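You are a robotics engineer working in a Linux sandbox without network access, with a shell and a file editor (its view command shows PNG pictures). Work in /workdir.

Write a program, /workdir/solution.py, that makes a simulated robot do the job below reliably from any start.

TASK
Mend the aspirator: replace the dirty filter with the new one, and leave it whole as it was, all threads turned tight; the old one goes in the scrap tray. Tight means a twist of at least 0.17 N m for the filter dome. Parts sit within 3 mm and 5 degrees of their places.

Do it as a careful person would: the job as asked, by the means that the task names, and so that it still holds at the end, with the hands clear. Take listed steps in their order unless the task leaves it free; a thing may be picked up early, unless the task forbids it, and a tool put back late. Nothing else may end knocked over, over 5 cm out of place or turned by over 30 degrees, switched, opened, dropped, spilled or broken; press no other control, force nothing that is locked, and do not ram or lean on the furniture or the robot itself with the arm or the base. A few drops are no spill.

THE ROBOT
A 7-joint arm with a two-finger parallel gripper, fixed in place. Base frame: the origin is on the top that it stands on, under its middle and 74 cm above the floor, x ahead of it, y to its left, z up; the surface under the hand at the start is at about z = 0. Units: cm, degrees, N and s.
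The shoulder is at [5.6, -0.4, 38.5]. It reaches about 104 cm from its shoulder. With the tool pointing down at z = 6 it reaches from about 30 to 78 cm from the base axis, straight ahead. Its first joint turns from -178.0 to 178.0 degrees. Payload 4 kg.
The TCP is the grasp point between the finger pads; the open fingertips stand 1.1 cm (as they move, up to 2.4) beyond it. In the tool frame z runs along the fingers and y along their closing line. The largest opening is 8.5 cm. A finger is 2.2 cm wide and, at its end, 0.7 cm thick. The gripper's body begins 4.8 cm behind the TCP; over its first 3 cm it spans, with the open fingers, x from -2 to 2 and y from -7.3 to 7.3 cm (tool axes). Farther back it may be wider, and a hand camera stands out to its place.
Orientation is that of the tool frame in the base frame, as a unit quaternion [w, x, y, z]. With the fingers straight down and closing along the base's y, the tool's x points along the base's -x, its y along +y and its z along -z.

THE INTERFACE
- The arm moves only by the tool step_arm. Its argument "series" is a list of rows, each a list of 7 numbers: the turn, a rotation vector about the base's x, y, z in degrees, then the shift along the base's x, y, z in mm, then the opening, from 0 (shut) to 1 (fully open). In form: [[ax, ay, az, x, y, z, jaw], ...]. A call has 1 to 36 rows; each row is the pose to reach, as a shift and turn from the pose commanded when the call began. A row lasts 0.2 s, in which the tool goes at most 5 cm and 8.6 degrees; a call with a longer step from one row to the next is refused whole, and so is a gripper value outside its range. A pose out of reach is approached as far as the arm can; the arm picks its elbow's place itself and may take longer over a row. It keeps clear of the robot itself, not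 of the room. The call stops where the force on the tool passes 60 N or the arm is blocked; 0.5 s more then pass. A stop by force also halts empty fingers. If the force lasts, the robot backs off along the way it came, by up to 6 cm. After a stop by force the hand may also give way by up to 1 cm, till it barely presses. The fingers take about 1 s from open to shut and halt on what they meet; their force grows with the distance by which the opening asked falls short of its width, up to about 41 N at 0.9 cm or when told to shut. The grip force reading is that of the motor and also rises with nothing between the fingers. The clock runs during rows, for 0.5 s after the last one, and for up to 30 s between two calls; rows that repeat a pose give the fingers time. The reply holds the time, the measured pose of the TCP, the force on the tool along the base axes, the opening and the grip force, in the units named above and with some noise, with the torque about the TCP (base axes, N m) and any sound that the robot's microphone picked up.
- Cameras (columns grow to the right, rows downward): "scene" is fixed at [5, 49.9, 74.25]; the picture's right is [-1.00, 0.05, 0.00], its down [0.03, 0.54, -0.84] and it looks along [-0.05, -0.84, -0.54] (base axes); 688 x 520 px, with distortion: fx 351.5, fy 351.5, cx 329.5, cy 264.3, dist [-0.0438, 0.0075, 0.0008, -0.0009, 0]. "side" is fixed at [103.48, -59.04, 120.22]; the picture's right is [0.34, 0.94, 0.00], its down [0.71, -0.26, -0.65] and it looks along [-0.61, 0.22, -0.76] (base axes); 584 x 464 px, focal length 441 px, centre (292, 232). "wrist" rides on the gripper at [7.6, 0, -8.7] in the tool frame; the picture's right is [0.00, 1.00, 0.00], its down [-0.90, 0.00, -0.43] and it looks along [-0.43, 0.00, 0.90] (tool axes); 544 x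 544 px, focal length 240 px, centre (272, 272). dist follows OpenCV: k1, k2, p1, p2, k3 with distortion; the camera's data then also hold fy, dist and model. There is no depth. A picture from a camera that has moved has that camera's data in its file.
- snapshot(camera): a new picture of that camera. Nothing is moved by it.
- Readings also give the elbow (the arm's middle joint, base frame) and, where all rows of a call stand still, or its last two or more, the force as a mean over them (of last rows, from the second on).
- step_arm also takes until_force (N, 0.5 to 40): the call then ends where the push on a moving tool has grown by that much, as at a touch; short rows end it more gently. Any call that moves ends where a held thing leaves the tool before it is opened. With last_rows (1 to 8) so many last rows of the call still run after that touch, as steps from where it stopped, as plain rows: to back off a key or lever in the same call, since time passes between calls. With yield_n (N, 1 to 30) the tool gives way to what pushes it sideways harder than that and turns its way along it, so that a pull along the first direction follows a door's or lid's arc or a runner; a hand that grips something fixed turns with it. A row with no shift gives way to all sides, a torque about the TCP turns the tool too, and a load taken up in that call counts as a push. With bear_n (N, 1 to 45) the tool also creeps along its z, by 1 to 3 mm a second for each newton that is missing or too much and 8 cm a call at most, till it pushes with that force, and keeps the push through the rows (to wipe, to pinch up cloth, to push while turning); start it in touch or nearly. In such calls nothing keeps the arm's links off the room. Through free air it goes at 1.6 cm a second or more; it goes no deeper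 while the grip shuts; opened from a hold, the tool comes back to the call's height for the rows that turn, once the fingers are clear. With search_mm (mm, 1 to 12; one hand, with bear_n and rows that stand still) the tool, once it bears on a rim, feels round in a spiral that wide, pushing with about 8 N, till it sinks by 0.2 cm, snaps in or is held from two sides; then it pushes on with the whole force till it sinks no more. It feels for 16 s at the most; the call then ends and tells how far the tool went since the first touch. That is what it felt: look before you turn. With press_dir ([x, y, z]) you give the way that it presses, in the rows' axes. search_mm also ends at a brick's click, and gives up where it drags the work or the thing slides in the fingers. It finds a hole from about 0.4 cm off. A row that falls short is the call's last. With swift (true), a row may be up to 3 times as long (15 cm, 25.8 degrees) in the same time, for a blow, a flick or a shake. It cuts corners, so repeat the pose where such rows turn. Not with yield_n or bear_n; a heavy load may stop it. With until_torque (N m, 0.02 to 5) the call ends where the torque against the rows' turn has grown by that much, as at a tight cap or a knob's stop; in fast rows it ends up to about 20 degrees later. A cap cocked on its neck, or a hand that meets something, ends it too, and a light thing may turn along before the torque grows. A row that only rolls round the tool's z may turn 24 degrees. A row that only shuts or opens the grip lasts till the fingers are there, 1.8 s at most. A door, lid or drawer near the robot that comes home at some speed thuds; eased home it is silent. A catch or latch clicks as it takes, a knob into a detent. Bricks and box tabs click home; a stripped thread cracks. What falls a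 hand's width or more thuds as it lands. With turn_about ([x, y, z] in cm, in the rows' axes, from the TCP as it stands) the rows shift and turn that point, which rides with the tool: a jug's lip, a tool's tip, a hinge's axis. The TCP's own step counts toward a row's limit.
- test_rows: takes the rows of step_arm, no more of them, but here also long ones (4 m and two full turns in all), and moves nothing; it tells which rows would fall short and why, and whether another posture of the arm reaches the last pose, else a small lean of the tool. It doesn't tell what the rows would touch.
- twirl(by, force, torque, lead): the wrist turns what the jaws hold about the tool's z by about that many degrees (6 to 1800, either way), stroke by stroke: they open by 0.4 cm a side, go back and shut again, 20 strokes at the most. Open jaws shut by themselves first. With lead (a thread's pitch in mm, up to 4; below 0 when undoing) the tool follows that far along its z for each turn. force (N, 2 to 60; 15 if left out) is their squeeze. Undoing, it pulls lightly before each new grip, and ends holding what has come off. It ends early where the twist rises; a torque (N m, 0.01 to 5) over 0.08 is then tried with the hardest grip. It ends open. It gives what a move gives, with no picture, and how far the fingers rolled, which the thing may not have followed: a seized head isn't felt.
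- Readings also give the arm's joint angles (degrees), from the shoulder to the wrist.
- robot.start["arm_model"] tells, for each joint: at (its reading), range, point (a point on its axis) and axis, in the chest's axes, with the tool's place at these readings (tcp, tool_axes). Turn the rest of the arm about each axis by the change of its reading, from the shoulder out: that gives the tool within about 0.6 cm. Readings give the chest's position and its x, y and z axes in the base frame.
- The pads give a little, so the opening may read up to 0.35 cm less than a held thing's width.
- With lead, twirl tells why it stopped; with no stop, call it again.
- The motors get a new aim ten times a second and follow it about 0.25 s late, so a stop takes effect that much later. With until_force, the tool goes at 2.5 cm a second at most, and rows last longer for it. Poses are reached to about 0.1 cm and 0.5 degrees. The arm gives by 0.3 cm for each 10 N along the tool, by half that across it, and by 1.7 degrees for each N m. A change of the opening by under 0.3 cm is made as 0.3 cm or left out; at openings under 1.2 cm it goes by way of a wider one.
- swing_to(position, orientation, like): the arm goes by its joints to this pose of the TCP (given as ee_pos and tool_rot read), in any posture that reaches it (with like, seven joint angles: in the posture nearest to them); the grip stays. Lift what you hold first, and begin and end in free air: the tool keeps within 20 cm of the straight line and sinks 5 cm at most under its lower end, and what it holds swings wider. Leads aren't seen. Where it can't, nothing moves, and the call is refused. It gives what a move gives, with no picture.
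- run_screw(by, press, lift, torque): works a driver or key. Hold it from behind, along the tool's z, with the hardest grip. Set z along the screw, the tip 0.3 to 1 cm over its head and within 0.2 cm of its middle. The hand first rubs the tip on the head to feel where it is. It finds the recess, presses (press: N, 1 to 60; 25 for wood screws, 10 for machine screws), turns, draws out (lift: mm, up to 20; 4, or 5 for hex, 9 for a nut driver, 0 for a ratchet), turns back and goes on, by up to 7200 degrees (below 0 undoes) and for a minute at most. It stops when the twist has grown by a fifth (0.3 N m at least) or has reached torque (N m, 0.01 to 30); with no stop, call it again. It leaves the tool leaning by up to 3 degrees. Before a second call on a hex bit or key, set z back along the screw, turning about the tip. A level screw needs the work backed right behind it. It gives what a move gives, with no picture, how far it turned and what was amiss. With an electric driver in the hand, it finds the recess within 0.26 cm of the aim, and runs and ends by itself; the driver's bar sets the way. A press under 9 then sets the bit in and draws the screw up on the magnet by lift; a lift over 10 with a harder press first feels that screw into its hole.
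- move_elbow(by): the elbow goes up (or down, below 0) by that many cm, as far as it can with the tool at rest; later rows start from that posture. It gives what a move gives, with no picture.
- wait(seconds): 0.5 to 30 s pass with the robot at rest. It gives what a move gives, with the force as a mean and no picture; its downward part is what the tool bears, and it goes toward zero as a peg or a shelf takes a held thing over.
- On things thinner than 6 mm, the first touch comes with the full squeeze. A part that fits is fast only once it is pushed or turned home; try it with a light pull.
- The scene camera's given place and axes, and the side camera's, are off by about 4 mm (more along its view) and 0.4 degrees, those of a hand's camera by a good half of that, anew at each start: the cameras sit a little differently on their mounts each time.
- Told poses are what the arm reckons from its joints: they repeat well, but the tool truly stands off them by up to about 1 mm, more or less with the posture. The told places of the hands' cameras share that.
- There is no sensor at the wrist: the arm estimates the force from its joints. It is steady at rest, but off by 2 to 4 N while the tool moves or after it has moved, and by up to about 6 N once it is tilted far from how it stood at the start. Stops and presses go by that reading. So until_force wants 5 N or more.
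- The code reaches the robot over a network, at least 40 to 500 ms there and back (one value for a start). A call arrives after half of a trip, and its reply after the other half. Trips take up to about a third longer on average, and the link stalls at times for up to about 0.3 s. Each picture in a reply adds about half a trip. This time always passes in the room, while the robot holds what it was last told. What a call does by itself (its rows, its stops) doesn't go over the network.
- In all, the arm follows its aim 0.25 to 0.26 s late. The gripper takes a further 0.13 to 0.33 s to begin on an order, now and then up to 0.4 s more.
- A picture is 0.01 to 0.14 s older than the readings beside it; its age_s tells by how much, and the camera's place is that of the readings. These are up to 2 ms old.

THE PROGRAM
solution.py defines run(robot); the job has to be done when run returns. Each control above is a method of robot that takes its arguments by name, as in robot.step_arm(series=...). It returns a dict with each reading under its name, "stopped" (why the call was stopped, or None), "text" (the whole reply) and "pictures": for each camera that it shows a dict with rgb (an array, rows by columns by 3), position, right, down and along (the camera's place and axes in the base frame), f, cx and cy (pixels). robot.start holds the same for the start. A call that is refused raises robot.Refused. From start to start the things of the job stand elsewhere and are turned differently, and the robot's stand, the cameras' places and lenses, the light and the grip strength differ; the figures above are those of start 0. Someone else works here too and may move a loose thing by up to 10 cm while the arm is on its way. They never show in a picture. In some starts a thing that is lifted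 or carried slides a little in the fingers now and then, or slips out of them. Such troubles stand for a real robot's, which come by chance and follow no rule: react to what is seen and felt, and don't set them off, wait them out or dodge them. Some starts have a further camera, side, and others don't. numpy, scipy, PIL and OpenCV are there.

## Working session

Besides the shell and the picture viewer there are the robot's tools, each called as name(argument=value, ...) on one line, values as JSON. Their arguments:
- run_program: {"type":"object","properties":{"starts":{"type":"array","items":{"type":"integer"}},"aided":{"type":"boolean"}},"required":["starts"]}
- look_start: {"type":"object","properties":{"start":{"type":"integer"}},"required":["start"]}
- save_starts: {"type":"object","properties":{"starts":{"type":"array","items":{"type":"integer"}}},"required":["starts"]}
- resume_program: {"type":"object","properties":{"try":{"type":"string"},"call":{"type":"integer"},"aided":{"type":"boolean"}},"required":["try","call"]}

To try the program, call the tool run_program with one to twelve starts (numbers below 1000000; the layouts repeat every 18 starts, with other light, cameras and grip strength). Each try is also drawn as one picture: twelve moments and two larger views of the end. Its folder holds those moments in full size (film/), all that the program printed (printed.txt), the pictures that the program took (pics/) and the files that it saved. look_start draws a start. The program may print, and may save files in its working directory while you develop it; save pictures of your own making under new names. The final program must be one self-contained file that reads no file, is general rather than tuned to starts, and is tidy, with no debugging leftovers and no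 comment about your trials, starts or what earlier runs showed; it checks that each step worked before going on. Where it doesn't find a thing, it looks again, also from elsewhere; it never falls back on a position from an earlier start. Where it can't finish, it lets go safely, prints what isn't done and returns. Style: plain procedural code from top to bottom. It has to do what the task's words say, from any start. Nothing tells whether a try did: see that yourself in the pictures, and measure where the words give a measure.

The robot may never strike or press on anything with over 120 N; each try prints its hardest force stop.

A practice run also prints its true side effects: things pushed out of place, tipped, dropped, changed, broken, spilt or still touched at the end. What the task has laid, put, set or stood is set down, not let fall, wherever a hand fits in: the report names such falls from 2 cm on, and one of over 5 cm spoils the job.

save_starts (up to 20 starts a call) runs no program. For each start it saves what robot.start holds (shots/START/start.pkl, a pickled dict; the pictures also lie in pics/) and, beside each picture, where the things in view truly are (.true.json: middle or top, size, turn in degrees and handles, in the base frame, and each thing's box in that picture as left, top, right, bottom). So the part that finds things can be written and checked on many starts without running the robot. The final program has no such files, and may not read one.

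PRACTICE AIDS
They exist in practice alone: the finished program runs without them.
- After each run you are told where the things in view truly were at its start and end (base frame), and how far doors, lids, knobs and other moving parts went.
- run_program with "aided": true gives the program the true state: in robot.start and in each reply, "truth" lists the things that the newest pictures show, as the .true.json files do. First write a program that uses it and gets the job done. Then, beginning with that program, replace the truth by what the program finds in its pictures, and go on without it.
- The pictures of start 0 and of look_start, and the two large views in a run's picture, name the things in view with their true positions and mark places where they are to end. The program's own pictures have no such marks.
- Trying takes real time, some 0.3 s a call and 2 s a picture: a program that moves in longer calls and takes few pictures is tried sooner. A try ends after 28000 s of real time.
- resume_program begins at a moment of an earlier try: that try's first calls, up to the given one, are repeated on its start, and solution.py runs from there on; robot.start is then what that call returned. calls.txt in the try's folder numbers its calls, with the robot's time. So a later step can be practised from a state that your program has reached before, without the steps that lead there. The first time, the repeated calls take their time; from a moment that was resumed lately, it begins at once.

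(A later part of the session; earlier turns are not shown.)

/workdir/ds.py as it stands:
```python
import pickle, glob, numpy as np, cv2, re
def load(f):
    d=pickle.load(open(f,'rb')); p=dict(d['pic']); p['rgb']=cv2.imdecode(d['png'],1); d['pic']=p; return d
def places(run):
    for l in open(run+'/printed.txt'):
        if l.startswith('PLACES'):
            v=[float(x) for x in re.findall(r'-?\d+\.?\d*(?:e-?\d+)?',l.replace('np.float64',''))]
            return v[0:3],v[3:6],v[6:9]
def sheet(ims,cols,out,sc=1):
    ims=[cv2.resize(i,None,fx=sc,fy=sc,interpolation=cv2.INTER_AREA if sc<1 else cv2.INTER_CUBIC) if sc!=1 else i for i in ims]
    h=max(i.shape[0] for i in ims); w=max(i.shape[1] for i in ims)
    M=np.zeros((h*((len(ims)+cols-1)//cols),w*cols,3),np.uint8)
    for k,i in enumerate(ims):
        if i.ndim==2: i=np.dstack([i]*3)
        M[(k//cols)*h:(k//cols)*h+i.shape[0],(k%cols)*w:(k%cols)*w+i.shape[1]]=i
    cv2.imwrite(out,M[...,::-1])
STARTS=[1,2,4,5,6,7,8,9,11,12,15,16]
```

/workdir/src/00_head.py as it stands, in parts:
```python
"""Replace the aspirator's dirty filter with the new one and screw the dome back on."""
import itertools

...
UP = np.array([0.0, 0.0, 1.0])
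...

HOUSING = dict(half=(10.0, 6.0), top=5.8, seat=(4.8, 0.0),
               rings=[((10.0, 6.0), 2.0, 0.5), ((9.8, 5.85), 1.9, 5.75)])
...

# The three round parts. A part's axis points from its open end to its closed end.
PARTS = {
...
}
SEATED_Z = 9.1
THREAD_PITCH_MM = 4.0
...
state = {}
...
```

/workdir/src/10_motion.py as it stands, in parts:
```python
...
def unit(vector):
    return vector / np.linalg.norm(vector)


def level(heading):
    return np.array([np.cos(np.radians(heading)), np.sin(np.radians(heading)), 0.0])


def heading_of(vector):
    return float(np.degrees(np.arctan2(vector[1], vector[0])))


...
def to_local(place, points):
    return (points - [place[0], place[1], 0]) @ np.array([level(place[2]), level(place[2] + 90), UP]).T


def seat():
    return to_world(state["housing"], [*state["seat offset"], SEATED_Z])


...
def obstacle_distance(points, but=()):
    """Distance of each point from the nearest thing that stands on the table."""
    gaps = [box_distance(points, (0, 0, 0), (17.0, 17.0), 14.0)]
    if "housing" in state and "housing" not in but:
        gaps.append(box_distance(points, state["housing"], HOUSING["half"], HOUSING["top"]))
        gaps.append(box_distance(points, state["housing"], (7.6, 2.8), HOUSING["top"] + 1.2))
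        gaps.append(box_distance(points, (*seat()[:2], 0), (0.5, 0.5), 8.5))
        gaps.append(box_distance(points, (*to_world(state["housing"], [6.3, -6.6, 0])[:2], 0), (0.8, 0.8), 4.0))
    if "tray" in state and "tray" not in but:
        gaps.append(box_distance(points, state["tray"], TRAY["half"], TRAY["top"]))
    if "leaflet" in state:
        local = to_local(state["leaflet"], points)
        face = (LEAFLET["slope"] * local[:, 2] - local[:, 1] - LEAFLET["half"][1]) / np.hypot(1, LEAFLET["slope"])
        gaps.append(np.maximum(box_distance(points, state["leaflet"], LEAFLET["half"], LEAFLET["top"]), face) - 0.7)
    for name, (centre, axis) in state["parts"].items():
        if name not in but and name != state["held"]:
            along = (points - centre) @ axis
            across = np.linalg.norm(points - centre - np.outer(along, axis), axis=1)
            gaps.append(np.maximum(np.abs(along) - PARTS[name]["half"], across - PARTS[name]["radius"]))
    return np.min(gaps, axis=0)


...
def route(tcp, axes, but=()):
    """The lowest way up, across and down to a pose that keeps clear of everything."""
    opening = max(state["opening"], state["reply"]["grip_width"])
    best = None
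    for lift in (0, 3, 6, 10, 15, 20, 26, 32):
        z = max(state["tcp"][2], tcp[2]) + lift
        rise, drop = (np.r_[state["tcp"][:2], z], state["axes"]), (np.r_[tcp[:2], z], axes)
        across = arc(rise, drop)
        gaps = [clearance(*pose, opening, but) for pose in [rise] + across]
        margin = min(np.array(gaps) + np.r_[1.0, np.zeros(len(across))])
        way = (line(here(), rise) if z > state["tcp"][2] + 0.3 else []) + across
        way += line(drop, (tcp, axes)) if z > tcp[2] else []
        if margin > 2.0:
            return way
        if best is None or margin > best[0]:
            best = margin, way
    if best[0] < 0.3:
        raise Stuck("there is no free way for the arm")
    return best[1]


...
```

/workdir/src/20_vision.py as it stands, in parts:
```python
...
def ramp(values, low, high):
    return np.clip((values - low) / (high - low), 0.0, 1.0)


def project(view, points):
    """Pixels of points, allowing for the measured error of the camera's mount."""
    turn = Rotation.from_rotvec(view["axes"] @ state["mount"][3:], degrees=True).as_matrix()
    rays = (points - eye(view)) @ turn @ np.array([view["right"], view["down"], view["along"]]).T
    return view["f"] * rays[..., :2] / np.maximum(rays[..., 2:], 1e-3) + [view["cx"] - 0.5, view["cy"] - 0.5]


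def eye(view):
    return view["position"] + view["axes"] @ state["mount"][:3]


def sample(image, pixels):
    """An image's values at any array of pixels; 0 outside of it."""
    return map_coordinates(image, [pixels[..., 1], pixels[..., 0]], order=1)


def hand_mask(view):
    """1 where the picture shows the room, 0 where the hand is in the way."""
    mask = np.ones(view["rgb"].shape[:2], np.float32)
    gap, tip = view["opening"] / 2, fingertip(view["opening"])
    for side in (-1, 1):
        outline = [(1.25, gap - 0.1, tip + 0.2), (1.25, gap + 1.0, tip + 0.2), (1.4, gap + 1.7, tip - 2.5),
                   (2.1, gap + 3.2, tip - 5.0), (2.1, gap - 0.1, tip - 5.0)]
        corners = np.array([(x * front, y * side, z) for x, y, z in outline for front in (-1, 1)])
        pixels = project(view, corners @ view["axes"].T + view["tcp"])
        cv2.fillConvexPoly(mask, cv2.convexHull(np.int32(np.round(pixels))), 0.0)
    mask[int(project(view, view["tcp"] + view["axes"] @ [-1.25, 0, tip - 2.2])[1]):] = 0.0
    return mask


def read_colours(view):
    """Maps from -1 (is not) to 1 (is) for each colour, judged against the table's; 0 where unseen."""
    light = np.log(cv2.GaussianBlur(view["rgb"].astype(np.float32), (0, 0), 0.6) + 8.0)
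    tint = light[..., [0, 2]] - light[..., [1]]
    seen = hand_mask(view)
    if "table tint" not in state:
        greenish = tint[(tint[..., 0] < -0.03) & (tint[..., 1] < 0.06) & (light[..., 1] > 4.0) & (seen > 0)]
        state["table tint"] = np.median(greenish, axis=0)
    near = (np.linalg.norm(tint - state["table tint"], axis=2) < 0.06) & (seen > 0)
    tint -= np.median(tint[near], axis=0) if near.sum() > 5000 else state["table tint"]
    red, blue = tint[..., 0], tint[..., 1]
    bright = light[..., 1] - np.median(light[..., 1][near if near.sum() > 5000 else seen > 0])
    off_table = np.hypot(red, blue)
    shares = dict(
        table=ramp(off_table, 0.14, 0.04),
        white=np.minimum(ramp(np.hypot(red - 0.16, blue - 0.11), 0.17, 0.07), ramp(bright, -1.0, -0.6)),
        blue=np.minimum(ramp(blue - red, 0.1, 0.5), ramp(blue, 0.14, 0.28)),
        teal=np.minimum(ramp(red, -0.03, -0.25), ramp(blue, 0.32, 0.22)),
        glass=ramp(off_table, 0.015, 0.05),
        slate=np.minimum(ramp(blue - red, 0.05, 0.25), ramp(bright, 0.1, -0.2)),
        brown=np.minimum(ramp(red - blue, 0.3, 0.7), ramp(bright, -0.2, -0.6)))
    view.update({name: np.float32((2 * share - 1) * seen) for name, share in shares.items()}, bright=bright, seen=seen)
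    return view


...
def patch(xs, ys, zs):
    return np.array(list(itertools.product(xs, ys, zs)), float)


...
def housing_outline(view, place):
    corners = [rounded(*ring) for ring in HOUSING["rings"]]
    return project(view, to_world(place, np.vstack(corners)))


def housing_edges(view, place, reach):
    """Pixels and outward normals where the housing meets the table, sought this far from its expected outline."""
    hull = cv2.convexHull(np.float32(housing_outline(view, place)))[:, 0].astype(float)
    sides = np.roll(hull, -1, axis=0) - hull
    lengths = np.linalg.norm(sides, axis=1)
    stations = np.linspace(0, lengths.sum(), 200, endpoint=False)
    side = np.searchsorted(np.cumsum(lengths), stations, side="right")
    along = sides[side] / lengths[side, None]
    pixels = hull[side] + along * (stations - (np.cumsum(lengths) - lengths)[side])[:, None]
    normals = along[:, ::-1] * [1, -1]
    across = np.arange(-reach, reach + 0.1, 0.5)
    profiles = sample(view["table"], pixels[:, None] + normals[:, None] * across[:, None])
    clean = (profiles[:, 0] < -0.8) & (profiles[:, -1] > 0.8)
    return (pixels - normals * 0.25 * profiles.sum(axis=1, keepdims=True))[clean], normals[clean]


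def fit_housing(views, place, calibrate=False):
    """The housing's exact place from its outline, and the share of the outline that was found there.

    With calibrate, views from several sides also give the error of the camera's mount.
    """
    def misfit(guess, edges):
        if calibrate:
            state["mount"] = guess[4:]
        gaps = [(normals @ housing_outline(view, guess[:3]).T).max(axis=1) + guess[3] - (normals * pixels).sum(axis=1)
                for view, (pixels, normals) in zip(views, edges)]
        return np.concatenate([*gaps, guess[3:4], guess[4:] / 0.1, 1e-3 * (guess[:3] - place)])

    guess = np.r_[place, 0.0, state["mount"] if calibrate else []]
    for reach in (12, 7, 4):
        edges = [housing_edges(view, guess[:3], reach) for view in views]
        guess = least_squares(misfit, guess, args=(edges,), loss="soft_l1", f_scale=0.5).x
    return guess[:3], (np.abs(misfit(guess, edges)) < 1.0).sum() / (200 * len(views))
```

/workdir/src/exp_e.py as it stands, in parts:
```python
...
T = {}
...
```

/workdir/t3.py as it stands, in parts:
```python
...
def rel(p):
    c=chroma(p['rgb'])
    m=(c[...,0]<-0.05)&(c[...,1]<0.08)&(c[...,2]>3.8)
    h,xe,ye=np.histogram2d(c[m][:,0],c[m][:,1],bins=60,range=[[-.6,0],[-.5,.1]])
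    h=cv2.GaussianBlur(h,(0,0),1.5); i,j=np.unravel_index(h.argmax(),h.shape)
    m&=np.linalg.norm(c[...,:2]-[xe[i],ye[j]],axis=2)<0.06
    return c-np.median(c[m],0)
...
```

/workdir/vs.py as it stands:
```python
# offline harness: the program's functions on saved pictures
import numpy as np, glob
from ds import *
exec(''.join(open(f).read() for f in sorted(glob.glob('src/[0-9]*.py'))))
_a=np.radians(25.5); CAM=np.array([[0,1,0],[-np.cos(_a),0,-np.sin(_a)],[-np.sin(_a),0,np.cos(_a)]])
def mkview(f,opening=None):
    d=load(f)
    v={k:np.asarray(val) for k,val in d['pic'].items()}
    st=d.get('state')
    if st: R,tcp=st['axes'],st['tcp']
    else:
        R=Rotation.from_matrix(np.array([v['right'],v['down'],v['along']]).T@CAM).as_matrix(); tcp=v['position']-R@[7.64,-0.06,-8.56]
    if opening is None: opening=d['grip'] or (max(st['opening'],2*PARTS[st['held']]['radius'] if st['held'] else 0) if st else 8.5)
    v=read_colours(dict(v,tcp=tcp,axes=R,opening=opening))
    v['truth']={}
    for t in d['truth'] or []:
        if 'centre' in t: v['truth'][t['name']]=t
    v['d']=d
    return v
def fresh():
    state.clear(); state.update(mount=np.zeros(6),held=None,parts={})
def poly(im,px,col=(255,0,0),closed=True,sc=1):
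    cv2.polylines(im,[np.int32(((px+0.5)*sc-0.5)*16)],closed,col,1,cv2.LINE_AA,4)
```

```bash
cd /workdir && cat > t5.py <<'EOF'
from vs import *
import sys
D={}
for s in STARTS:
    fresh(); run=f'runs/011_start{s}'; H,T,L=places(run)
    vs_=[mkview(f'{run}/snap_00{k}.pkl') for k in (1,3,4,5,6)]
    h,q=fit_housing(vs_,np.array(H),True)
    D[s]=dict(v=vs_,h=h,m=state['mount'].copy(),e=[housing_edges(v,h,4) for v in vs_],H=H)
    print(s,np.round(h-H,2),'%.2f'%q,np.round(state['mount'],2))
def setd(d): HOUSING['rings']=[((d[0],d[1]),d[2],d[3]),((d[4],d[5]),d[6],d[7]),((d[8],d[9]),d[10],d[11])]
d0=np.array([10,6,2,0.3, 9.9,5.9,1.9,5.2, 9.6,5.6,1.7,5.8])
def res(x):
    setd(x[:12]); out=[(x[:12]-d0)*1]
    for i,s in enumerate(STARTS):
        g=x[12+10*i:22+10*i]; state['mount']=g[4:]
        for v,(p,n) in zip(D[s]['v'],D[s]['e']): out.append((n@housing_outline(v,g[:3]).T).max(1)+g[3]-(n*p).sum(1))
        out+= [g[4:]/0.15, g[3:4]]
    return np.concatenate(out)
x=np.r_[d0,np.concatenate([np.r_[D[s]['h'],0,D[s]['m']] for s in STARTS])]
r=least_squares(res,x,loss='soft_l1',f_scale=0.5,max_nfev=25)
print(np.round(r.x[:12],2),np.median(np.abs(r.fun)),np.std(r.fun))
for i,s in enumerate(STARTS):
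    g=r.x[12+10*i:22+10*i]; t=D[s]['v'][0]['truth']['filter dome']['centre']
    print(s,np.round(g[:3]-D[s]['H'],2),np.round(g[3:],2),np.round(to_local(g[:3],np.array(t)),2))
EOF
time python t5.py
```

```text
1 [ 0.05  0.05 -0.19] 0.81 [0.13 0.2  0.03 0.07 0.1  0.04]
2 [ 0.12 -0.09  0.08] 0.76 [-0.08  0.02 -0.04  0.1   0.02 -0.06]
4 [ 0.03  0.   -0.16] 0.82 [-0.34  0.1   0.3   0.03 -0.03  0.08]
5 [0.1  0.04 0.12] 0.81 [-0.02  0.3  -0.44  0.24  0.13 -0.17]
6 [ 0.08 -0.01  0.  ] 0.72 [-0.03  0.3  -0.03 -0.15  0.14 -0.18]
7 [ 0.   -0.03  0.08] 0.74 [ 0.07  0.03  0.03  0.17 -0.17 -0.06]
8 [0.11 0.06 0.88] 0.74 [-0.08  0.06 -0.3   0.39  0.2  -0.91]
9 [-0.08  0.08 -0.15] 0.76 [-0.44 -0.05 -0.09  0.19  0.21  0.06]
11 [-0.01 -0.06  0.73] 0.65 [ 0.38  0.25 -0.4  -0.17  0.13 -0.87]
12 [0.11 0.1  0.02] 0.59 [-0.02 -0.09  0.13  0.   -0.1  -0.03]
15 [-0.02 -0.05 -0.14] 0.81 [-0.06  0.28 -0.58 -0.13 -0.01  0.02]
16 [ 0.08 -0.02  0.17] 0.74 [-0.21  0.36  0.43  0.18  0.14 -0.15]
[9.98 5.98 1.89 1.55 9.93 5.93 1.84 5.5  9.89 5.86 1.66 5.6 ] 0.15941108852311459 0.3706892878715099
1 [ 0.01  0.01 -0.26] [ 1.11  0.09  0.18 -0.01 -0.03  0.19  0.01] [4.8  0.04 9.1 ]
2 [ 0.07 -0.08  0.22] [ 0.66 -0.07  0.03 -0.06  0.12 -0.   -0.03] [4.81 0.08 9.1 ]
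4 [-0.   -0.05 -0.33] [ 1.28 -0.35  0.11  0.3  -0.1   0.01  0.29] [ 4.79 -0.01  9.1 ]
5 [ 0.04 -0.   -0.17] [ 1.05  0.01  0.24 -0.46  0.    0.09  0.03] [4.83 0.06 9.1 ]
6 [ 0.1   0.02 -0.01] [ 0.87  0.07  0.35 -0.02 -0.09 -0.01 -0.08] [ 4.79 -0.09  9.1 ]
7 [0.03 0.02 0.09] [ 1.06  0.13  0.09  0.    0.26 -0.27 -0.04] [ 4.81 -0.08  9.1 ]
8 [0.05 0.01 0.52] [ 0.86 -0.05  0.03 -0.3   0.2   0.11 -0.63] [4.85 0.02 9.1 ]
9 [-0.11  0.03 -0.23] [ 1.34 -0.47 -0.1  -0.12  0.05  0.31  0.02] [ 4.74 -0.04  9.1 ]
11 [-0.01 -0.03  1.38] [ 1.03  0.36  0.23 -0.46 -0.03  0.19 -1.34] [ 4.86 -0.06  9.1 ]
12 [0.08 0.1  0.08] [ 1.08  0.09 -0.14  0.12 -0.05 -0.31 -0.07] [4.76 0.04 9.1 ]
15 [-0.03 -0.05 -0.23] [ 0.73 -0.05  0.25 -0.56 -0.19  0.   -0.  ] [ 4.84 -0.08  9.1 ]
16 [ 0.03 -0.03  0.36] [ 0.92 -0.2   0.32  0.44  0.09  0.11 -0.2 ] [4.81 0.05 9.1 ]
real	3m9.183s
user	3m15.804s
sys	0m0.660s
```

```bash
cd /workdir && python - <<'EOF'
s=open('src/00_head.py').read()
a=s.index('HOUSING = '); b=s.index('TRAY = ')
s=s[:a]+'''HOUSING = dict(half=(10.0, 6.0), top=5.6, seat=(4.8, 0.0), rings=[((10.0, 6.0), 1.9, 1.0), ((9.93, 5.92), 1.8, 5.57)])
'''+s[b:]
a=s.index('# The three round'); b=s.index('SEATED_Z')
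s=s[:a]+'''# The three round parts. A part's axis points from its open end to its closed end. Its skin is a
# profile of (radius, height) corners, each with the colour of the surface that leads up to it.
PARTS = {
    "new filter": dict(radius=1.4, half=2.1, opening=4.6, hold=1.7, sign="blue", skin=[
        (0.0, -2.1, None), (1.4, -2.1, "blue"), (1.4, -1.67, "blue"), (1.4, 1.67, "white"),
        (1.4, 2.1, "blue"), (0.0, 2.1, "blue")]),
    "dirty filter": dict(radius=1.4, half=2.1, opening=4.6, hold=1.7, sign="brown", skin=[
        (0.0, -2.1, None), (1.4, -2.1, "slate"), (1.4, -1.67, "slate"), (1.4, 1.67, "brown"),
        (1.4, 2.1, "slate"), (0.0, 2.1, "slate")]),
    "filter dome": dict(radius=2.6, half=3.3, opening=7.6, hold=0.9, sign="teal", skin=[
        (2.3, -3.3, None), (2.6, -3.3, "teal"), (2.6, -2.0, "teal"), (2.3, -2.0, "teal"), (2.3, -3.3, "teal")]),
}
'''+s[b:]
open('src/00_head.py','w').write(s)
s=open('src/20_vision.py').read()
s=s.replace("guess[3:4], guess[4:] / 0.1, 1e-3","guess[3:4] - 1.0, (guess[4:] * [5, 5, 5, 40, 40, 40] if calibrate else []), 1e-3")
s=s.replace("np.concatenate([*gaps, guess[3:4] - 1.0, (guess[4:] * [5, 5, 5, 40, 40, 40] if calibrate else []), 1e-3 * (guess[:3] - place)])","np.concatenate([*gaps, (guess - start) * stiffness[:len(guess)]])")
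s=s.replace('''    guess = np.r_[place, 0.0, state["mount"] if calibrate else []]
''','''    guess = start = np.r_[place, 1.0, np.zeros(6 if calibrate else 0)]
    stiffness = np.array([0.01, 0.01, 0.01, 1, 5, 5, 5, 40, 40, 40])
''')
open('src/20_vision.py','w').write(s)
s=open('src/10_motion.py').read()
s=s.replace('[*state["seat offset"], SEATED_Z]','[*HOUSING["seat"], SEATED_Z]')
open('src/10_motion.py','w').write(s)
EOF
cat > src/21_parts.py <<'EOF'


# ---------------------------------------------------------------- the round parts

@functools.lru_cache
def skin(name):
    """For each colour of a part: points on its surface, and their outward normals times their areas."""
    patches = {}
    around = np.array([level(angle) for angle in np.arange(0, 360, 7.5)])
    corners = PARTS[name]["skin"]
    for (r0, z0, _), (r1, z1, colour) in zip(corners, corners[1:]):
        count = int(np.ceil(np.hypot(r1 - r0, z1 - z0) / 0.12))
        for share in (np.arange(count) + 0.5) / count:
            radius, z = r0 + share * (r1 - r0), z0 + share * (z1 - z0)
            normals = ((z1 - z0) * around - (r1 - r0) * UP) * radius / count
            patches.setdefault(colour, []).append(np.c_[radius * around + z * UP, normals])
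    return {colour: np.hsplit(np.vstack(rings), 2) for colour, rings in patches.items()}


def across(axis):
    """Two unit vectors square to an axis and to each other."""
    first = unit(np.cross(axis, np.eye(3)[np.argmin(np.abs(axis))]))
    return np.array([first, np.cross(axis, first)])


def likeness(views, name, centre, axis):
    """The solid angle over which the pictures agree with a part in this pose, and its share of what is in sight."""
    basis = np.vstack([across(axis), axis])
    agreed, in_sight = 0.0, 1e-9
    for view in views:
        for colour, (points, normals) in skin(name).items():
            rays = basis @ (eye(view) - centre) - points
            angles = (normals * rays).sum(axis=1) / np.linalg.norm(rays, axis=1) ** 3
            pixels = project(view, centre + points[angles > 0] @ basis)
            agreed += angles[angles > 0] @ sample(view[colour], pixels)
            in_sight += angles[angles > 0] @ (0.3 + 0.7 * sample(view["seen"], pixels))
    return agreed, agreed / in_sight


def fit_part(views, name, centre, axis, shifts=np.eye(3), turns=None):
    """The best centre and axis near the given ones, and how well they fit; it may shift and turn only as told."""
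    turns = across(axis) if turns is None else np.reshape(turns, (-1, 3))

    def pose(change):
        turn = Rotation.from_rotvec(0.4 * change[len(shifts):] @ turns)
        return centre + change[:len(shifts)] @ shifts, turn.apply(axis)

    change = np.zeros(len(shifts) + len(turns))
    for size in (0.5, 0.15):
        simplex = np.vstack([change, change + size * np.eye(len(change))])
        change = minimize(lambda trial: -likeness(views, name, *pose(trial))[0], change, method="Nelder-Mead",
                          options=dict(initial_simplex=simplex, xatol=0.01, fatol=1.0, maxfev=300)).x
    return (*pose(change), likeness(views, name, *pose(change))[1])


def rest_height(name, axis):
    """Height of a part's centre over its lowest point."""
    return PARTS[name]["half"] * abs(axis[2]) + PARTS[name]["radius"] * np.linalg.norm(axis[:2])


def guess_part(view, name, spot):
    """Try a part lying every way and standing on either end round a spot; the best of these, fitted."""
    part = PARTS[name]
    steps = np.linspace(-1, 1, 5) * part["half"]
    floor = spot[2] - part["radius"]
    axes = [UP, -UP] + [level(yaw) for yaw in range(0, 360 if name == "filter dome" else 180, 20)]
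    poses = [(np.r_[spot[:2] + step[:2], floor + rest_height(name, axis)], axis)
             for axis in axes for step in patch(steps, steps, [0])]
    poses.sort(key=lambda pose: -likeness([view], name, *pose)[0])
    return max((fit_part([view], name, *pose) for pose in poses[:3]), key=lambda fit: likeness([view], name, *fit[:2])[0])


def bore_darkness(views, centre, axis):
    """How much darker than its rim the middle of the filter's end at +axis is, in the view that best faces it."""
    end = centre + PARTS["new filter"]["half"] * axis
    view = max(views, key=lambda view: unit(eye(view) - end) @ axis)
    if unit(eye(view) - end) @ axis < 0.25:
        return None
    ring = np.array([level(angle)[:2] for angle in range(0, 360, 15)]) @ across(axis)
    shade = [np.median(sample(view["bright"], project(view, end + radius * ring))) for radius in (0.25, 0.95)]
    return shade[1] - shade[0]
EOF
sed -i 's/^import itertools/import functools\nimport itertools/' src/00_head.py
sed -i 's/across = arc(rise, drop)/sweep = arc(rise, drop)/; s/\[rise\] + across\]/[rise] + sweep]/; s/np.zeros(len(across))/np.zeros(len(sweep))/; s/else \[\]) + across/else []) + sweep/; s/across = np.linalg.norm(points - centre/off_axis = np.linalg.norm(points - centre/; s/\["half"\], across - PARTS/["half"], off_axis - PARTS/' src/10_motion.py
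sed -i 's/across = np.arange(-reach/offsets = np.arange(-reach/; s/\* across\[:, None\]/* offsets[:, None]/' src/20_vision.py
cat >> vs.py <<'EOF'
def drawpart(v,name,c,a,r=60,sc=2,ev=None):
    base=v['rgb'] if ev is None else np.uint8(np.dstack([127+127*v[e] for e in ev]))
    im=cv2.resize(base,None,fx=sc,fy=sc,interpolation=cv2.INTER_CUBIC)
    ring=np.array([level(t)[:2] for t in range(0,360,10)])@across(a)
    for rr,z,_ in PARTS[name]['skin']:
        if rr>0: poly(im,project(v,c+z*a+rr*ring),sc=sc)
    u,w=(np.clip(project(v,c),-50,600)*sc).astype(int); im=cv2.copyMakeBorder(im,600,600,600,600,0); R=int(r*sc)
    return im[w+600-R:w+600+R,u+600-R:u+600+R]
def calib(s):
    fresh(); run=f'runs/011_start{s}'; H,T,L=places(run)
    vs_=[mkview(f'{run}/snap_00{k}.pkl') for k in (1,3,4,5,6)]
    state['housing'],q=fit_housing(vs_,np.array(H),True); state['leaflet']=np.array(L); state['tray']=np.array(T)
    return vs_
EOF
cat > t6.py <<'EOF'
from vs import *
import time
ims=[]
for s in [1,4,5,8,9,15,16]:
    t0=time.time(); cv=calib(s); run=f'runs/011_start{s}'
    print(s,np.round(state['mount'],2),np.round(seat()-cv[0]['truth']['filter dome']['centre'],2),'%.1fs'%(time.time()-t0))
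    V=[mkview(f) for f in sorted(glob.glob(run+'/snap_*.pkl'))[7:]]
    t=V[0]['truth']['new filter']; tc=np.array(t['centre']); t0=time.time()
    c,a,q=guess_part(V[0],'new filter',np.r_[tc[:2]+[0.9,-0.7],1.4])
    f=lambda c,a,q: print('   ',np.round(c-tc,2),'yaw %.1f'%((heading_of(a)-t['yaw']+90)%180-90),'el %.1f'%np.degrees(np.arcsin(a[2])),'q %.2f'%q,'%.1fs'%(time.time()-t0))
    f(c,a,q); c,a,q=fit_part(V,'new filter',c,a); f(c,a,q)
    a=a*np.sign(a@level(t['yaw'])); print('    bore',bore_darkness(V,c,-a),'closed',bore_darkness(V,c,a))
    ims+=[drawpart(v,'new filter',c,a) for v in V]
sheet(ims,7,'a.png')
EOF
python t6.py
```

```text
1 [ 0.11  0.19 -0.03 -0.    0.17  0.  ] [0.03 0.04 0.  ] 1.0s
    [-0.02 -0.01 -0.6 ] yaw -26.9 el 4.5 q 0.89 0.3s
    [ 0.04 -0.04 -0.03] yaw -26.0 el 0.4 q 0.83 0.5s
    bore None closed -2.849102e-05
4 [-0.34  0.11  0.26 -0.    0.04  0.02] [0.   0.01 0.  ] 4.9s
    [ 0.02 -0.09 -0.34] yaw 7.0 el -5.8 q 0.86 0.3s
    [-0.05  0.01  0.14] yaw 7.3 el -1.0 q 0.75 0.5s
    bore 0.5736882 closed None
5 [ 0.02  0.23 -0.49  0.01  0.11  0.01] [0.08 0.   0.  ] 2.1s
    [-0.01 -0.09 -0.33] yaw 2.8 el -8.7 q 0.86 0.3s
    [ 0.07 -0.    0.09] yaw 3.0 el 0.8 q 0.78 0.5s
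    bore 0.5259713 closed 0.005618274
8 [-0.    0.03 -0.3  -0.    0.02 -0.02] [ 0.05 -0.02  0.  ] 5.2s
    [ 0.34 -0.08 -0.52] yaw -87.1 el 10.0 q 0.89 0.4s
    [ 0.07 -0.11 -0.01] yaw 89.1 el -0.2 q 0.84 0.5s
    bore None closed 0.69921637
9 [-0.47 -0.11 -0.14  0.03  0.32  0.01] [-0.07  0.01  0.  ] 1.0s
    [-0.1  -0.07 -0.6 ] yaw -10.3 el -6.0 q 0.88 0.4s
    [-0.06 -0.03 -0.  ] yaw -11.0 el 0.3 q 0.81 0.5s
    bore None closed -0.004883945
15 [-0.05  0.27 -0.59 -0.13  0.01 -0.  ] [-0.09 -0.01  0.  ] 2.3s
    [ 0.13 -0.04 -0.55] yaw 89.9 el 8.5 q 0.89 0.4s
    [-0.06 -0.06 -0.09] yaw 89.3 el -0.9 q 0.84 0.5s
    bore 0.047652304 closed 0.62685025
16 [-0.21  0.33  0.4   0.01  0.14 -0.01] [0.06 0.02 0.  ] 1.2s
    [-0.01 -0.05 -0.52] yaw 70.1 el -3.1 q 0.89 0.4s
    [ 0.06 -0.07  0.02] yaw 70.1 el 0.0 q 0.83 0.6s
    bore -0.0022374392 closed None
```

View /workdir/a.png

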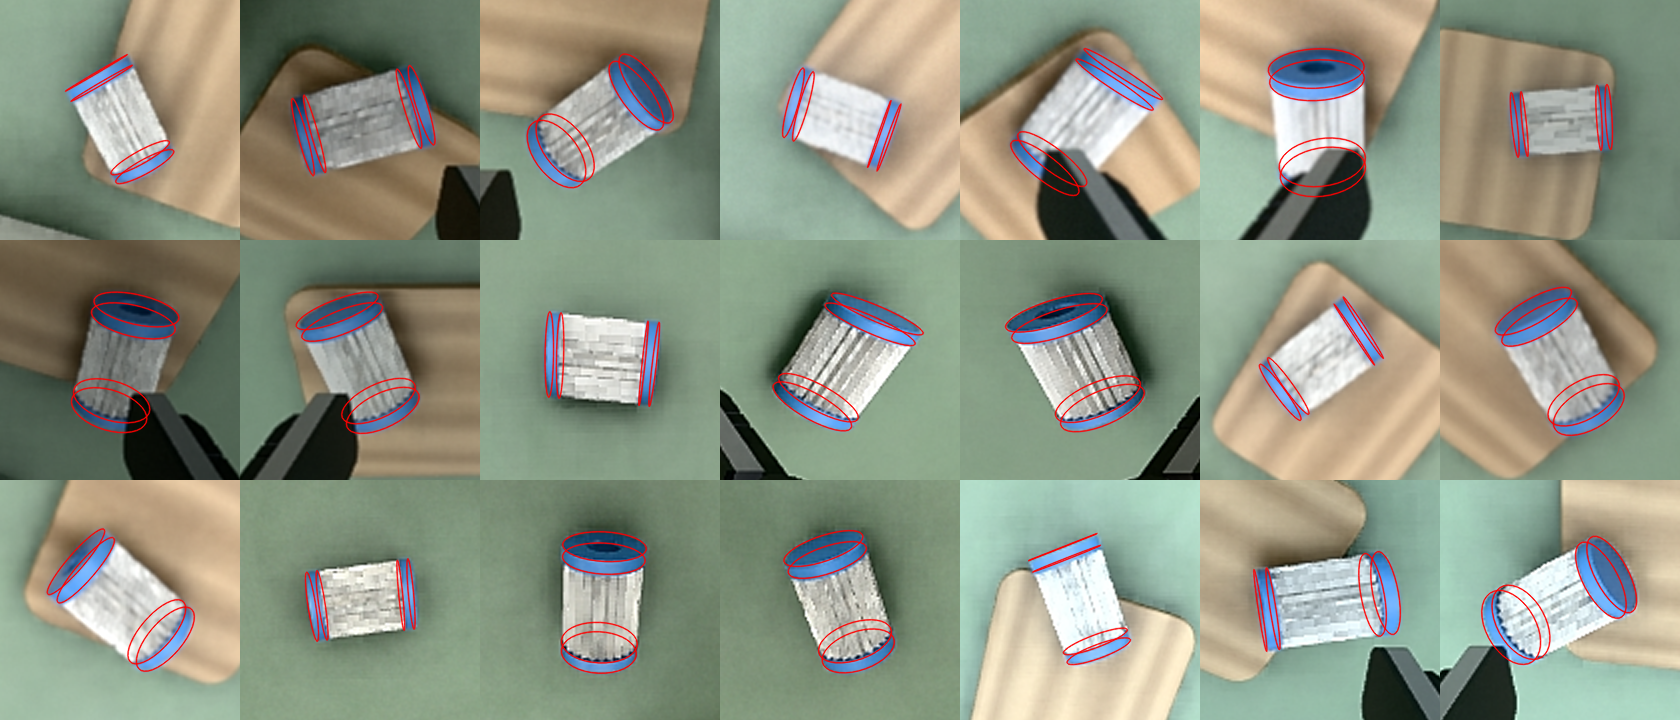

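```bash
cd /workdir && cat > t7.py <<'EOF'
from vs import *
ims=[]
calib(1)
for k,n,op in ((4,'filter dome',7.6),(14,'filter dome',7.6),(5,'dirty filter',4.6),(13,'dirty filter',4.6),(18,'filter dome',6.4),(19,'filter dome',7.6)):
    v=mkview(f'runs/012_start1/snap_{k:03d}.pkl',op); tc=np.array(v['truth'][n]['centre'])
    c,a,q=fit_part([v],n,tc+[.4,-.3,0],UP,np.eye(3)[:2],[])
    c2,a2,q2=guess_part(v,n,tc+[.9,-.6,PARTS[n]['radius']-PARTS[n]['half']])
    print(k,n,np.round(c-tc,2),'%.2f'%q,'| free',np.round(c2-tc,2),np.round(a2,2),'%.2f'%q2)
    ims+=[drawpart(v,n,c,a,90,1.4),drawpart(v,n,c,a,90,1.4,('teal','glass','seen') if 'dome' in n else ('brown','seen','slate'))]
for k,n,op in ((2,'filter dome',5.15),(3,'filter dome',5.15),(15,'filter dome',5.15),(16,'filter dome',5.15),(17,'filter dome',5.15),(6,'dirty filter',2.8)):
    v=mkview(f'runs/012_start1/snap_{k:03d}.pkl',op); tc=np.array(v['truth'][n]['centre']); R=v['axes']
    c,a,q=fit_part([v],n,tc+[.2,-.0,0],UP,R.T[[0,2]],R[:,1])
    c2,a2,q2=fit_part([v],n,tc+[.2,-.0,0],UP,R.T[[0]],[])
    print(k,n,'hand',np.round(R.T@(c-tc),2),np.round(R.T@a,2),'%.2f'%q,'| x only',np.round(R.T@(c2-tc),2),'%.2f'%q2)
    ims+=[drawpart(v,n,c,a,125,1),drawpart(v,n,c,a,125,1,('teal','glass','seen') if 'dome' in n else ('brown','seen','slate'))]
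sheet(ims,6,'a.png')
EOF
python t7.py
```

```text
4 filter dome [ 0.1  -0.02  0.  ] 0.03 | free [ 3.89 -1.71  6.32] [ 0.46  0.66 -0.6 ] 0.59
14 filter dome [ 0.1  -0.01  0.  ] 0.01 | free [ 3.34 -1.35  6.7 ] [ 0.49  0.65 -0.58] 0.61
5 dirty filter [0.07 0.07 0.  ] 0.61 | free [-0.33  0.11 -0.6 ] [ 0.06 -0.02  1.  ] 0.80
13 dirty filter [0.08 0.01 0.  ] 0.65 | free [-0.26  0.04 -0.48] [ 0.06 -0.    1.  ] 0.81
18 filter dome [-0.01  0.01  0.  ] -0.32 | free [2.55 2.7  0.  ] [ 0.  0. -1.] 0.00
19 filter dome [-0.07 -0.13  0.  ] -0.85 | free [  1899.07   2642.95 -14346.84] [ 0.7  -0.12 -0.7 ] 0.32
2 filter dome hand [ 0.1  -0.04  1.02] [ 0.19  0.01 -0.98] -0.31 | x only [ 0.05 -0.04 -0.  ] -0.34
3 filter dome hand [ 0.1  -0.   -0.59] [-0.07 -0.   -1.  ] 0.57 | x only [-0.03 -0.    0.  ] 0.60
15 filter dome hand [ 0.16 -0.   -0.81] [-0.12  0.   -0.99] 0.48 | x only [-0.01 -0.   -0.  ] 0.48
16 filter dome hand [ 0.12 -0.03  0.04] [ 0.05  0.01 -1.  ] 0.47 | x only [-0.05 -0.03  0.  ] 0.44
17 filter dome hand [-4.56 -0.03 12.02] [-0.92  0.01 -0.39] 0.66 | x only [ 0.03 -0.03  0.  ] -0.29
6 dirty filter hand [-0.33 -0.04  0.49] [ 0.04 -0.   -1.  ] 0.85 | x only [ 0.04 -0.04  0.  ] 0.74
```

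View /workdir/a.png

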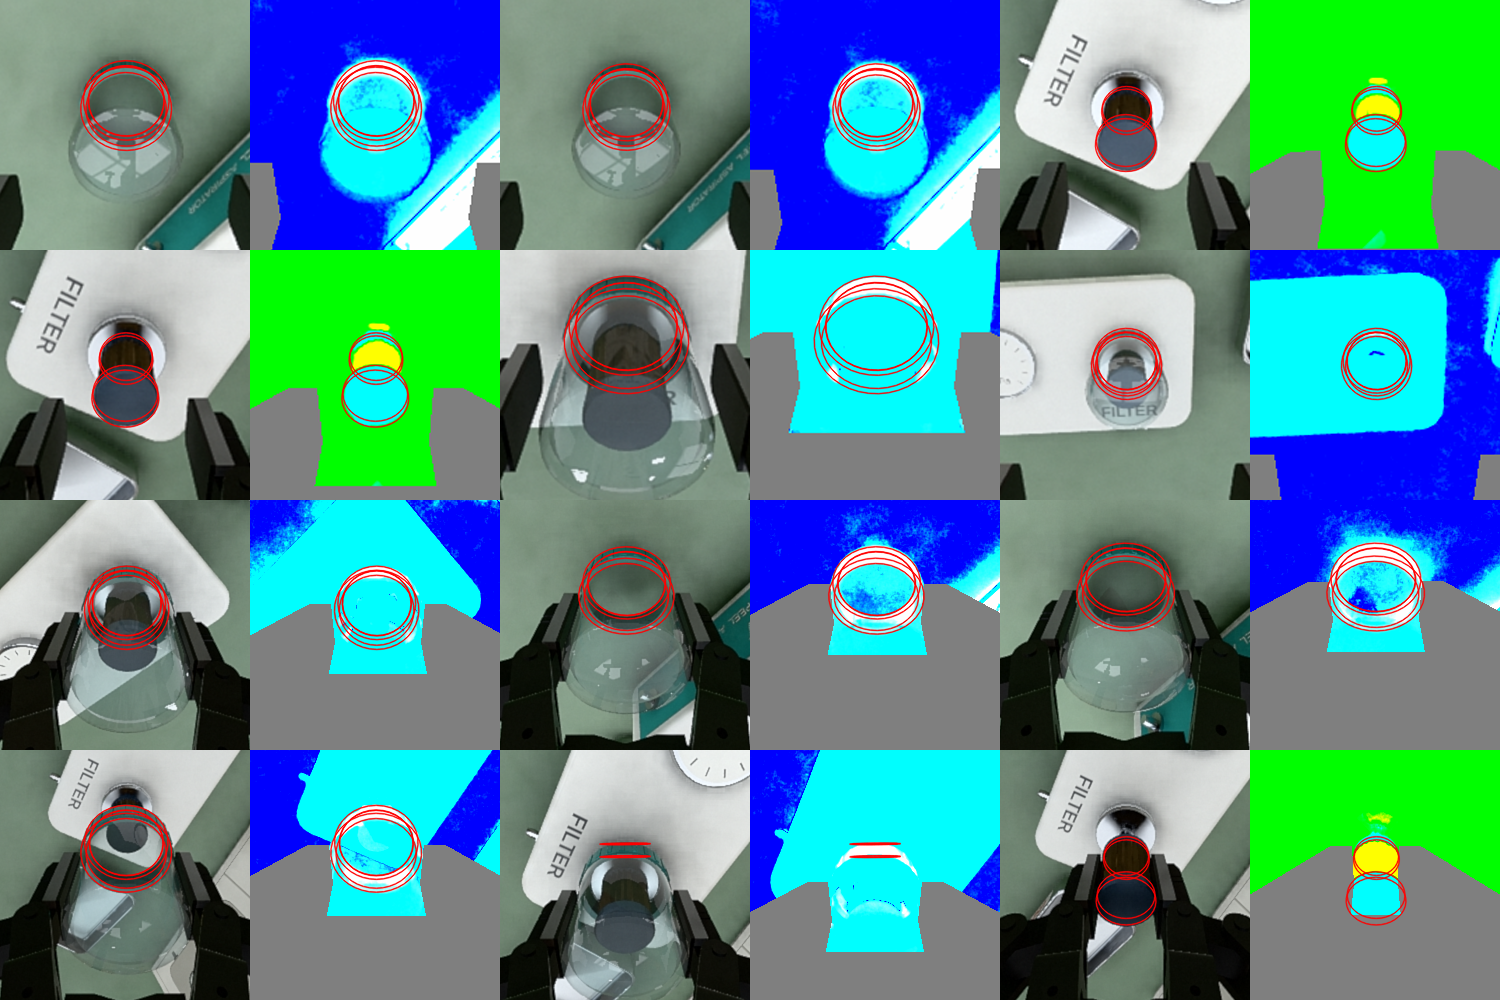

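```bash
cd /workdir && cat > t8.py <<'EOF'
from vs import *
from t3 import rel
ims=[]
calib(1)
for k,n,op,r in ((4,'filter dome',7.6,70),(16,'filter dome',5.15,110),(18,'filter dome',6.4,130),(19,'filter dome',7.6,60)):
    v=mkview(f'runs/012_start1/snap_{k:03d}.pkl',op); tc=np.array(v['truth'][n]['centre']); c=rel(v)
    u,w=project(v,tc-1*UP).astype(int)
    for im in (np.uint8(np.clip(v['rgb']*1.4,0,255)),cv2.applyColorMap(np.uint8(np.clip((c[...,1]-c[...,0]+0.1)/0.6*255,0,255)),cv2.COLORMAP_TURBO)[...,::-1]):
        ims.append(cv2.resize(im[w-r:w+r,u-r:u+r],(400,400),interpolation=cv2.INTER_CUBIC))
sheet(ims,4,'a.png')
EOF
python t8.py
```

```text
(no output)
```

View /workdir/a.png

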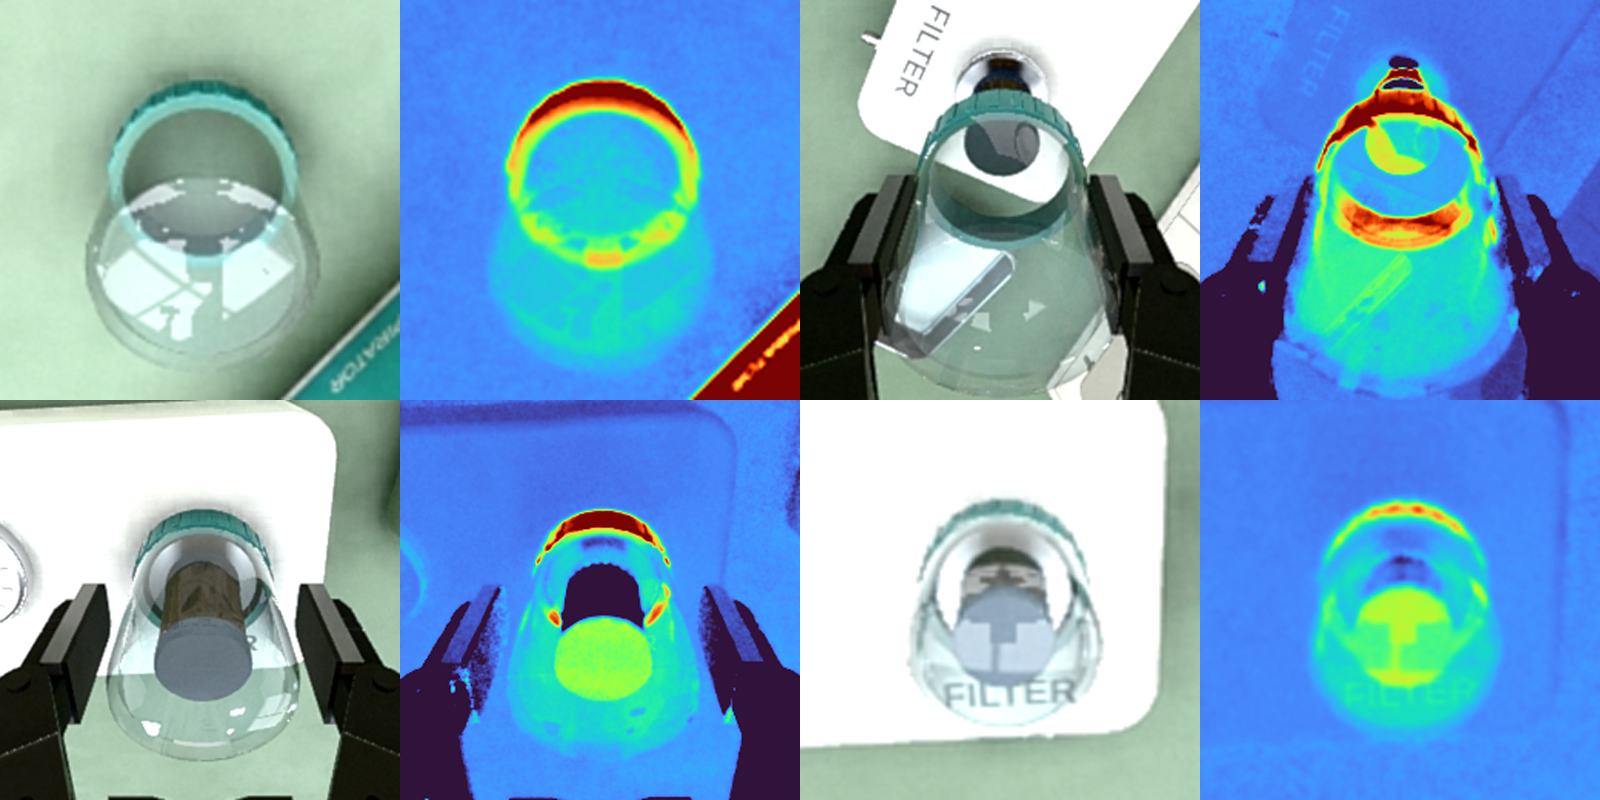

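```bash
cd /workdir && python - <<'EOF'
s=open('src/00_head.py').read()
s=s.replace('''(2.3, -3.3, None), (2.6, -3.3, "teal"), (2.6, -2.0, "teal"), (2.3, -2.0, "teal"), (2.3, -3.3, "teal")]),''','''(2.2, -2.1, None), (2.2, -3.3, "teal"), (2.6, -3.3, "teal"), (2.6, -2.1, "teal"), (2.2, -2.1, "teal"),
        (2.45, -2.1, "glass"), (2.45, 2.4, "glass"), (1.7, 3.3, "glass"), (0.0, 3.3, "glass")]),''')
open('src/00_head.py','w').write(s)
s=open('src/20_vision.py').read()
s=s.replace("teal=np.minimum(ramp(red, -0.03, -0.25), ramp(blue, 0.32, 0.22))","teal=np.minimum(ramp(blue - red, 0.08, 0.24), ramp(blue, 0.34, 0.24))")
s=s.replace("glass=ramp(off_table, 0.015, 0.05)","glass=ramp(blue - red, 0.01, 0.06)")
s=s.replace('''    off_table = np.hypot(red, blue)\n''','').replace("ramp(off_table, 0.14","ramp(np.hypot(red, blue), 0.14")
s=s.replace('''    mask[int(project(view, view["tcp"] + view["axes"] @ [-1.25, 0, tip - 2.2])[1]):] = 0.0''','''    mask[int(project(view, view["tcp"] + view["axes"] @ [2.0, 0, -4.2])[1]):] = 0.0''')
open('src/20_vision.py','w').write(s)
EOF
python t7.py
```

```text
4 filter dome [ 0.04 -0.03  0.  ] 0.76 | free [0.35 0.   0.78] [0.   0.01 1.  ] 0.74
14 filter dome [ 0.03 -0.01  0.  ] 0.75 | free [ 0.32 -0.03  0.88] [-0.02 -0.01  1.  ] 0.72
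5 dirty filter [0.07 0.07 0.  ] 0.61 | free [-0.33  0.11 -0.6 ] [ 0.06 -0.02  1.  ] 0.80
13 dirty filter [0.08 0.   0.  ] 0.65 | free [-0.26  0.04 -0.48] [ 0.06 -0.    1.  ] 0.81
18 filter dome [-0.03 -0.01  0.  ] 0.42 | free [ 0.83 -0.28  2.26] [-0.64  0.76 -0.11] 0.50
19 filter dome [-0.07 -0.03  0.  ] 0.50 | free [-0.19 -0.23  0.73] [0.03 0.05 1.  ] 0.48
2 filter dome hand [ 0.95 -0.04 -0.57] [ 0.24  0.01 -0.97] 0.51 | x only [ 0.12 -0.04 -0.  ] 0.49
3 filter dome hand [ 0.56 -0.   -0.46] [ 0.1 -0.  -1. ] 0.77 | x only [ 0.06 -0.    0.  ] 0.76
15 filter dome hand [ 0.64 -0.   -0.45] [ 0.12  0.   -0.99] 0.71 | x only [ 0.07 -0.   -0.  ] 0.68
16 filter dome hand [ 0.52 -0.03 -0.36] [ 0.11  0.01 -0.99] 0.73 | x only [ 0.03 -0.03  0.  ] 0.72
17 filter dome hand [ 0.14 -0.03 -0.22] [ 0.01  0.01 -1.  ] 0.45 | x only [ 0.03 -0.03  0.  ] 0.46
6 dirty filter hand [-0.24 -0.04  0.31] [ 0.06 -0.   -1.  ] 0.88 | x only [ 0.06 -0.04  0.  ] 0.75
```

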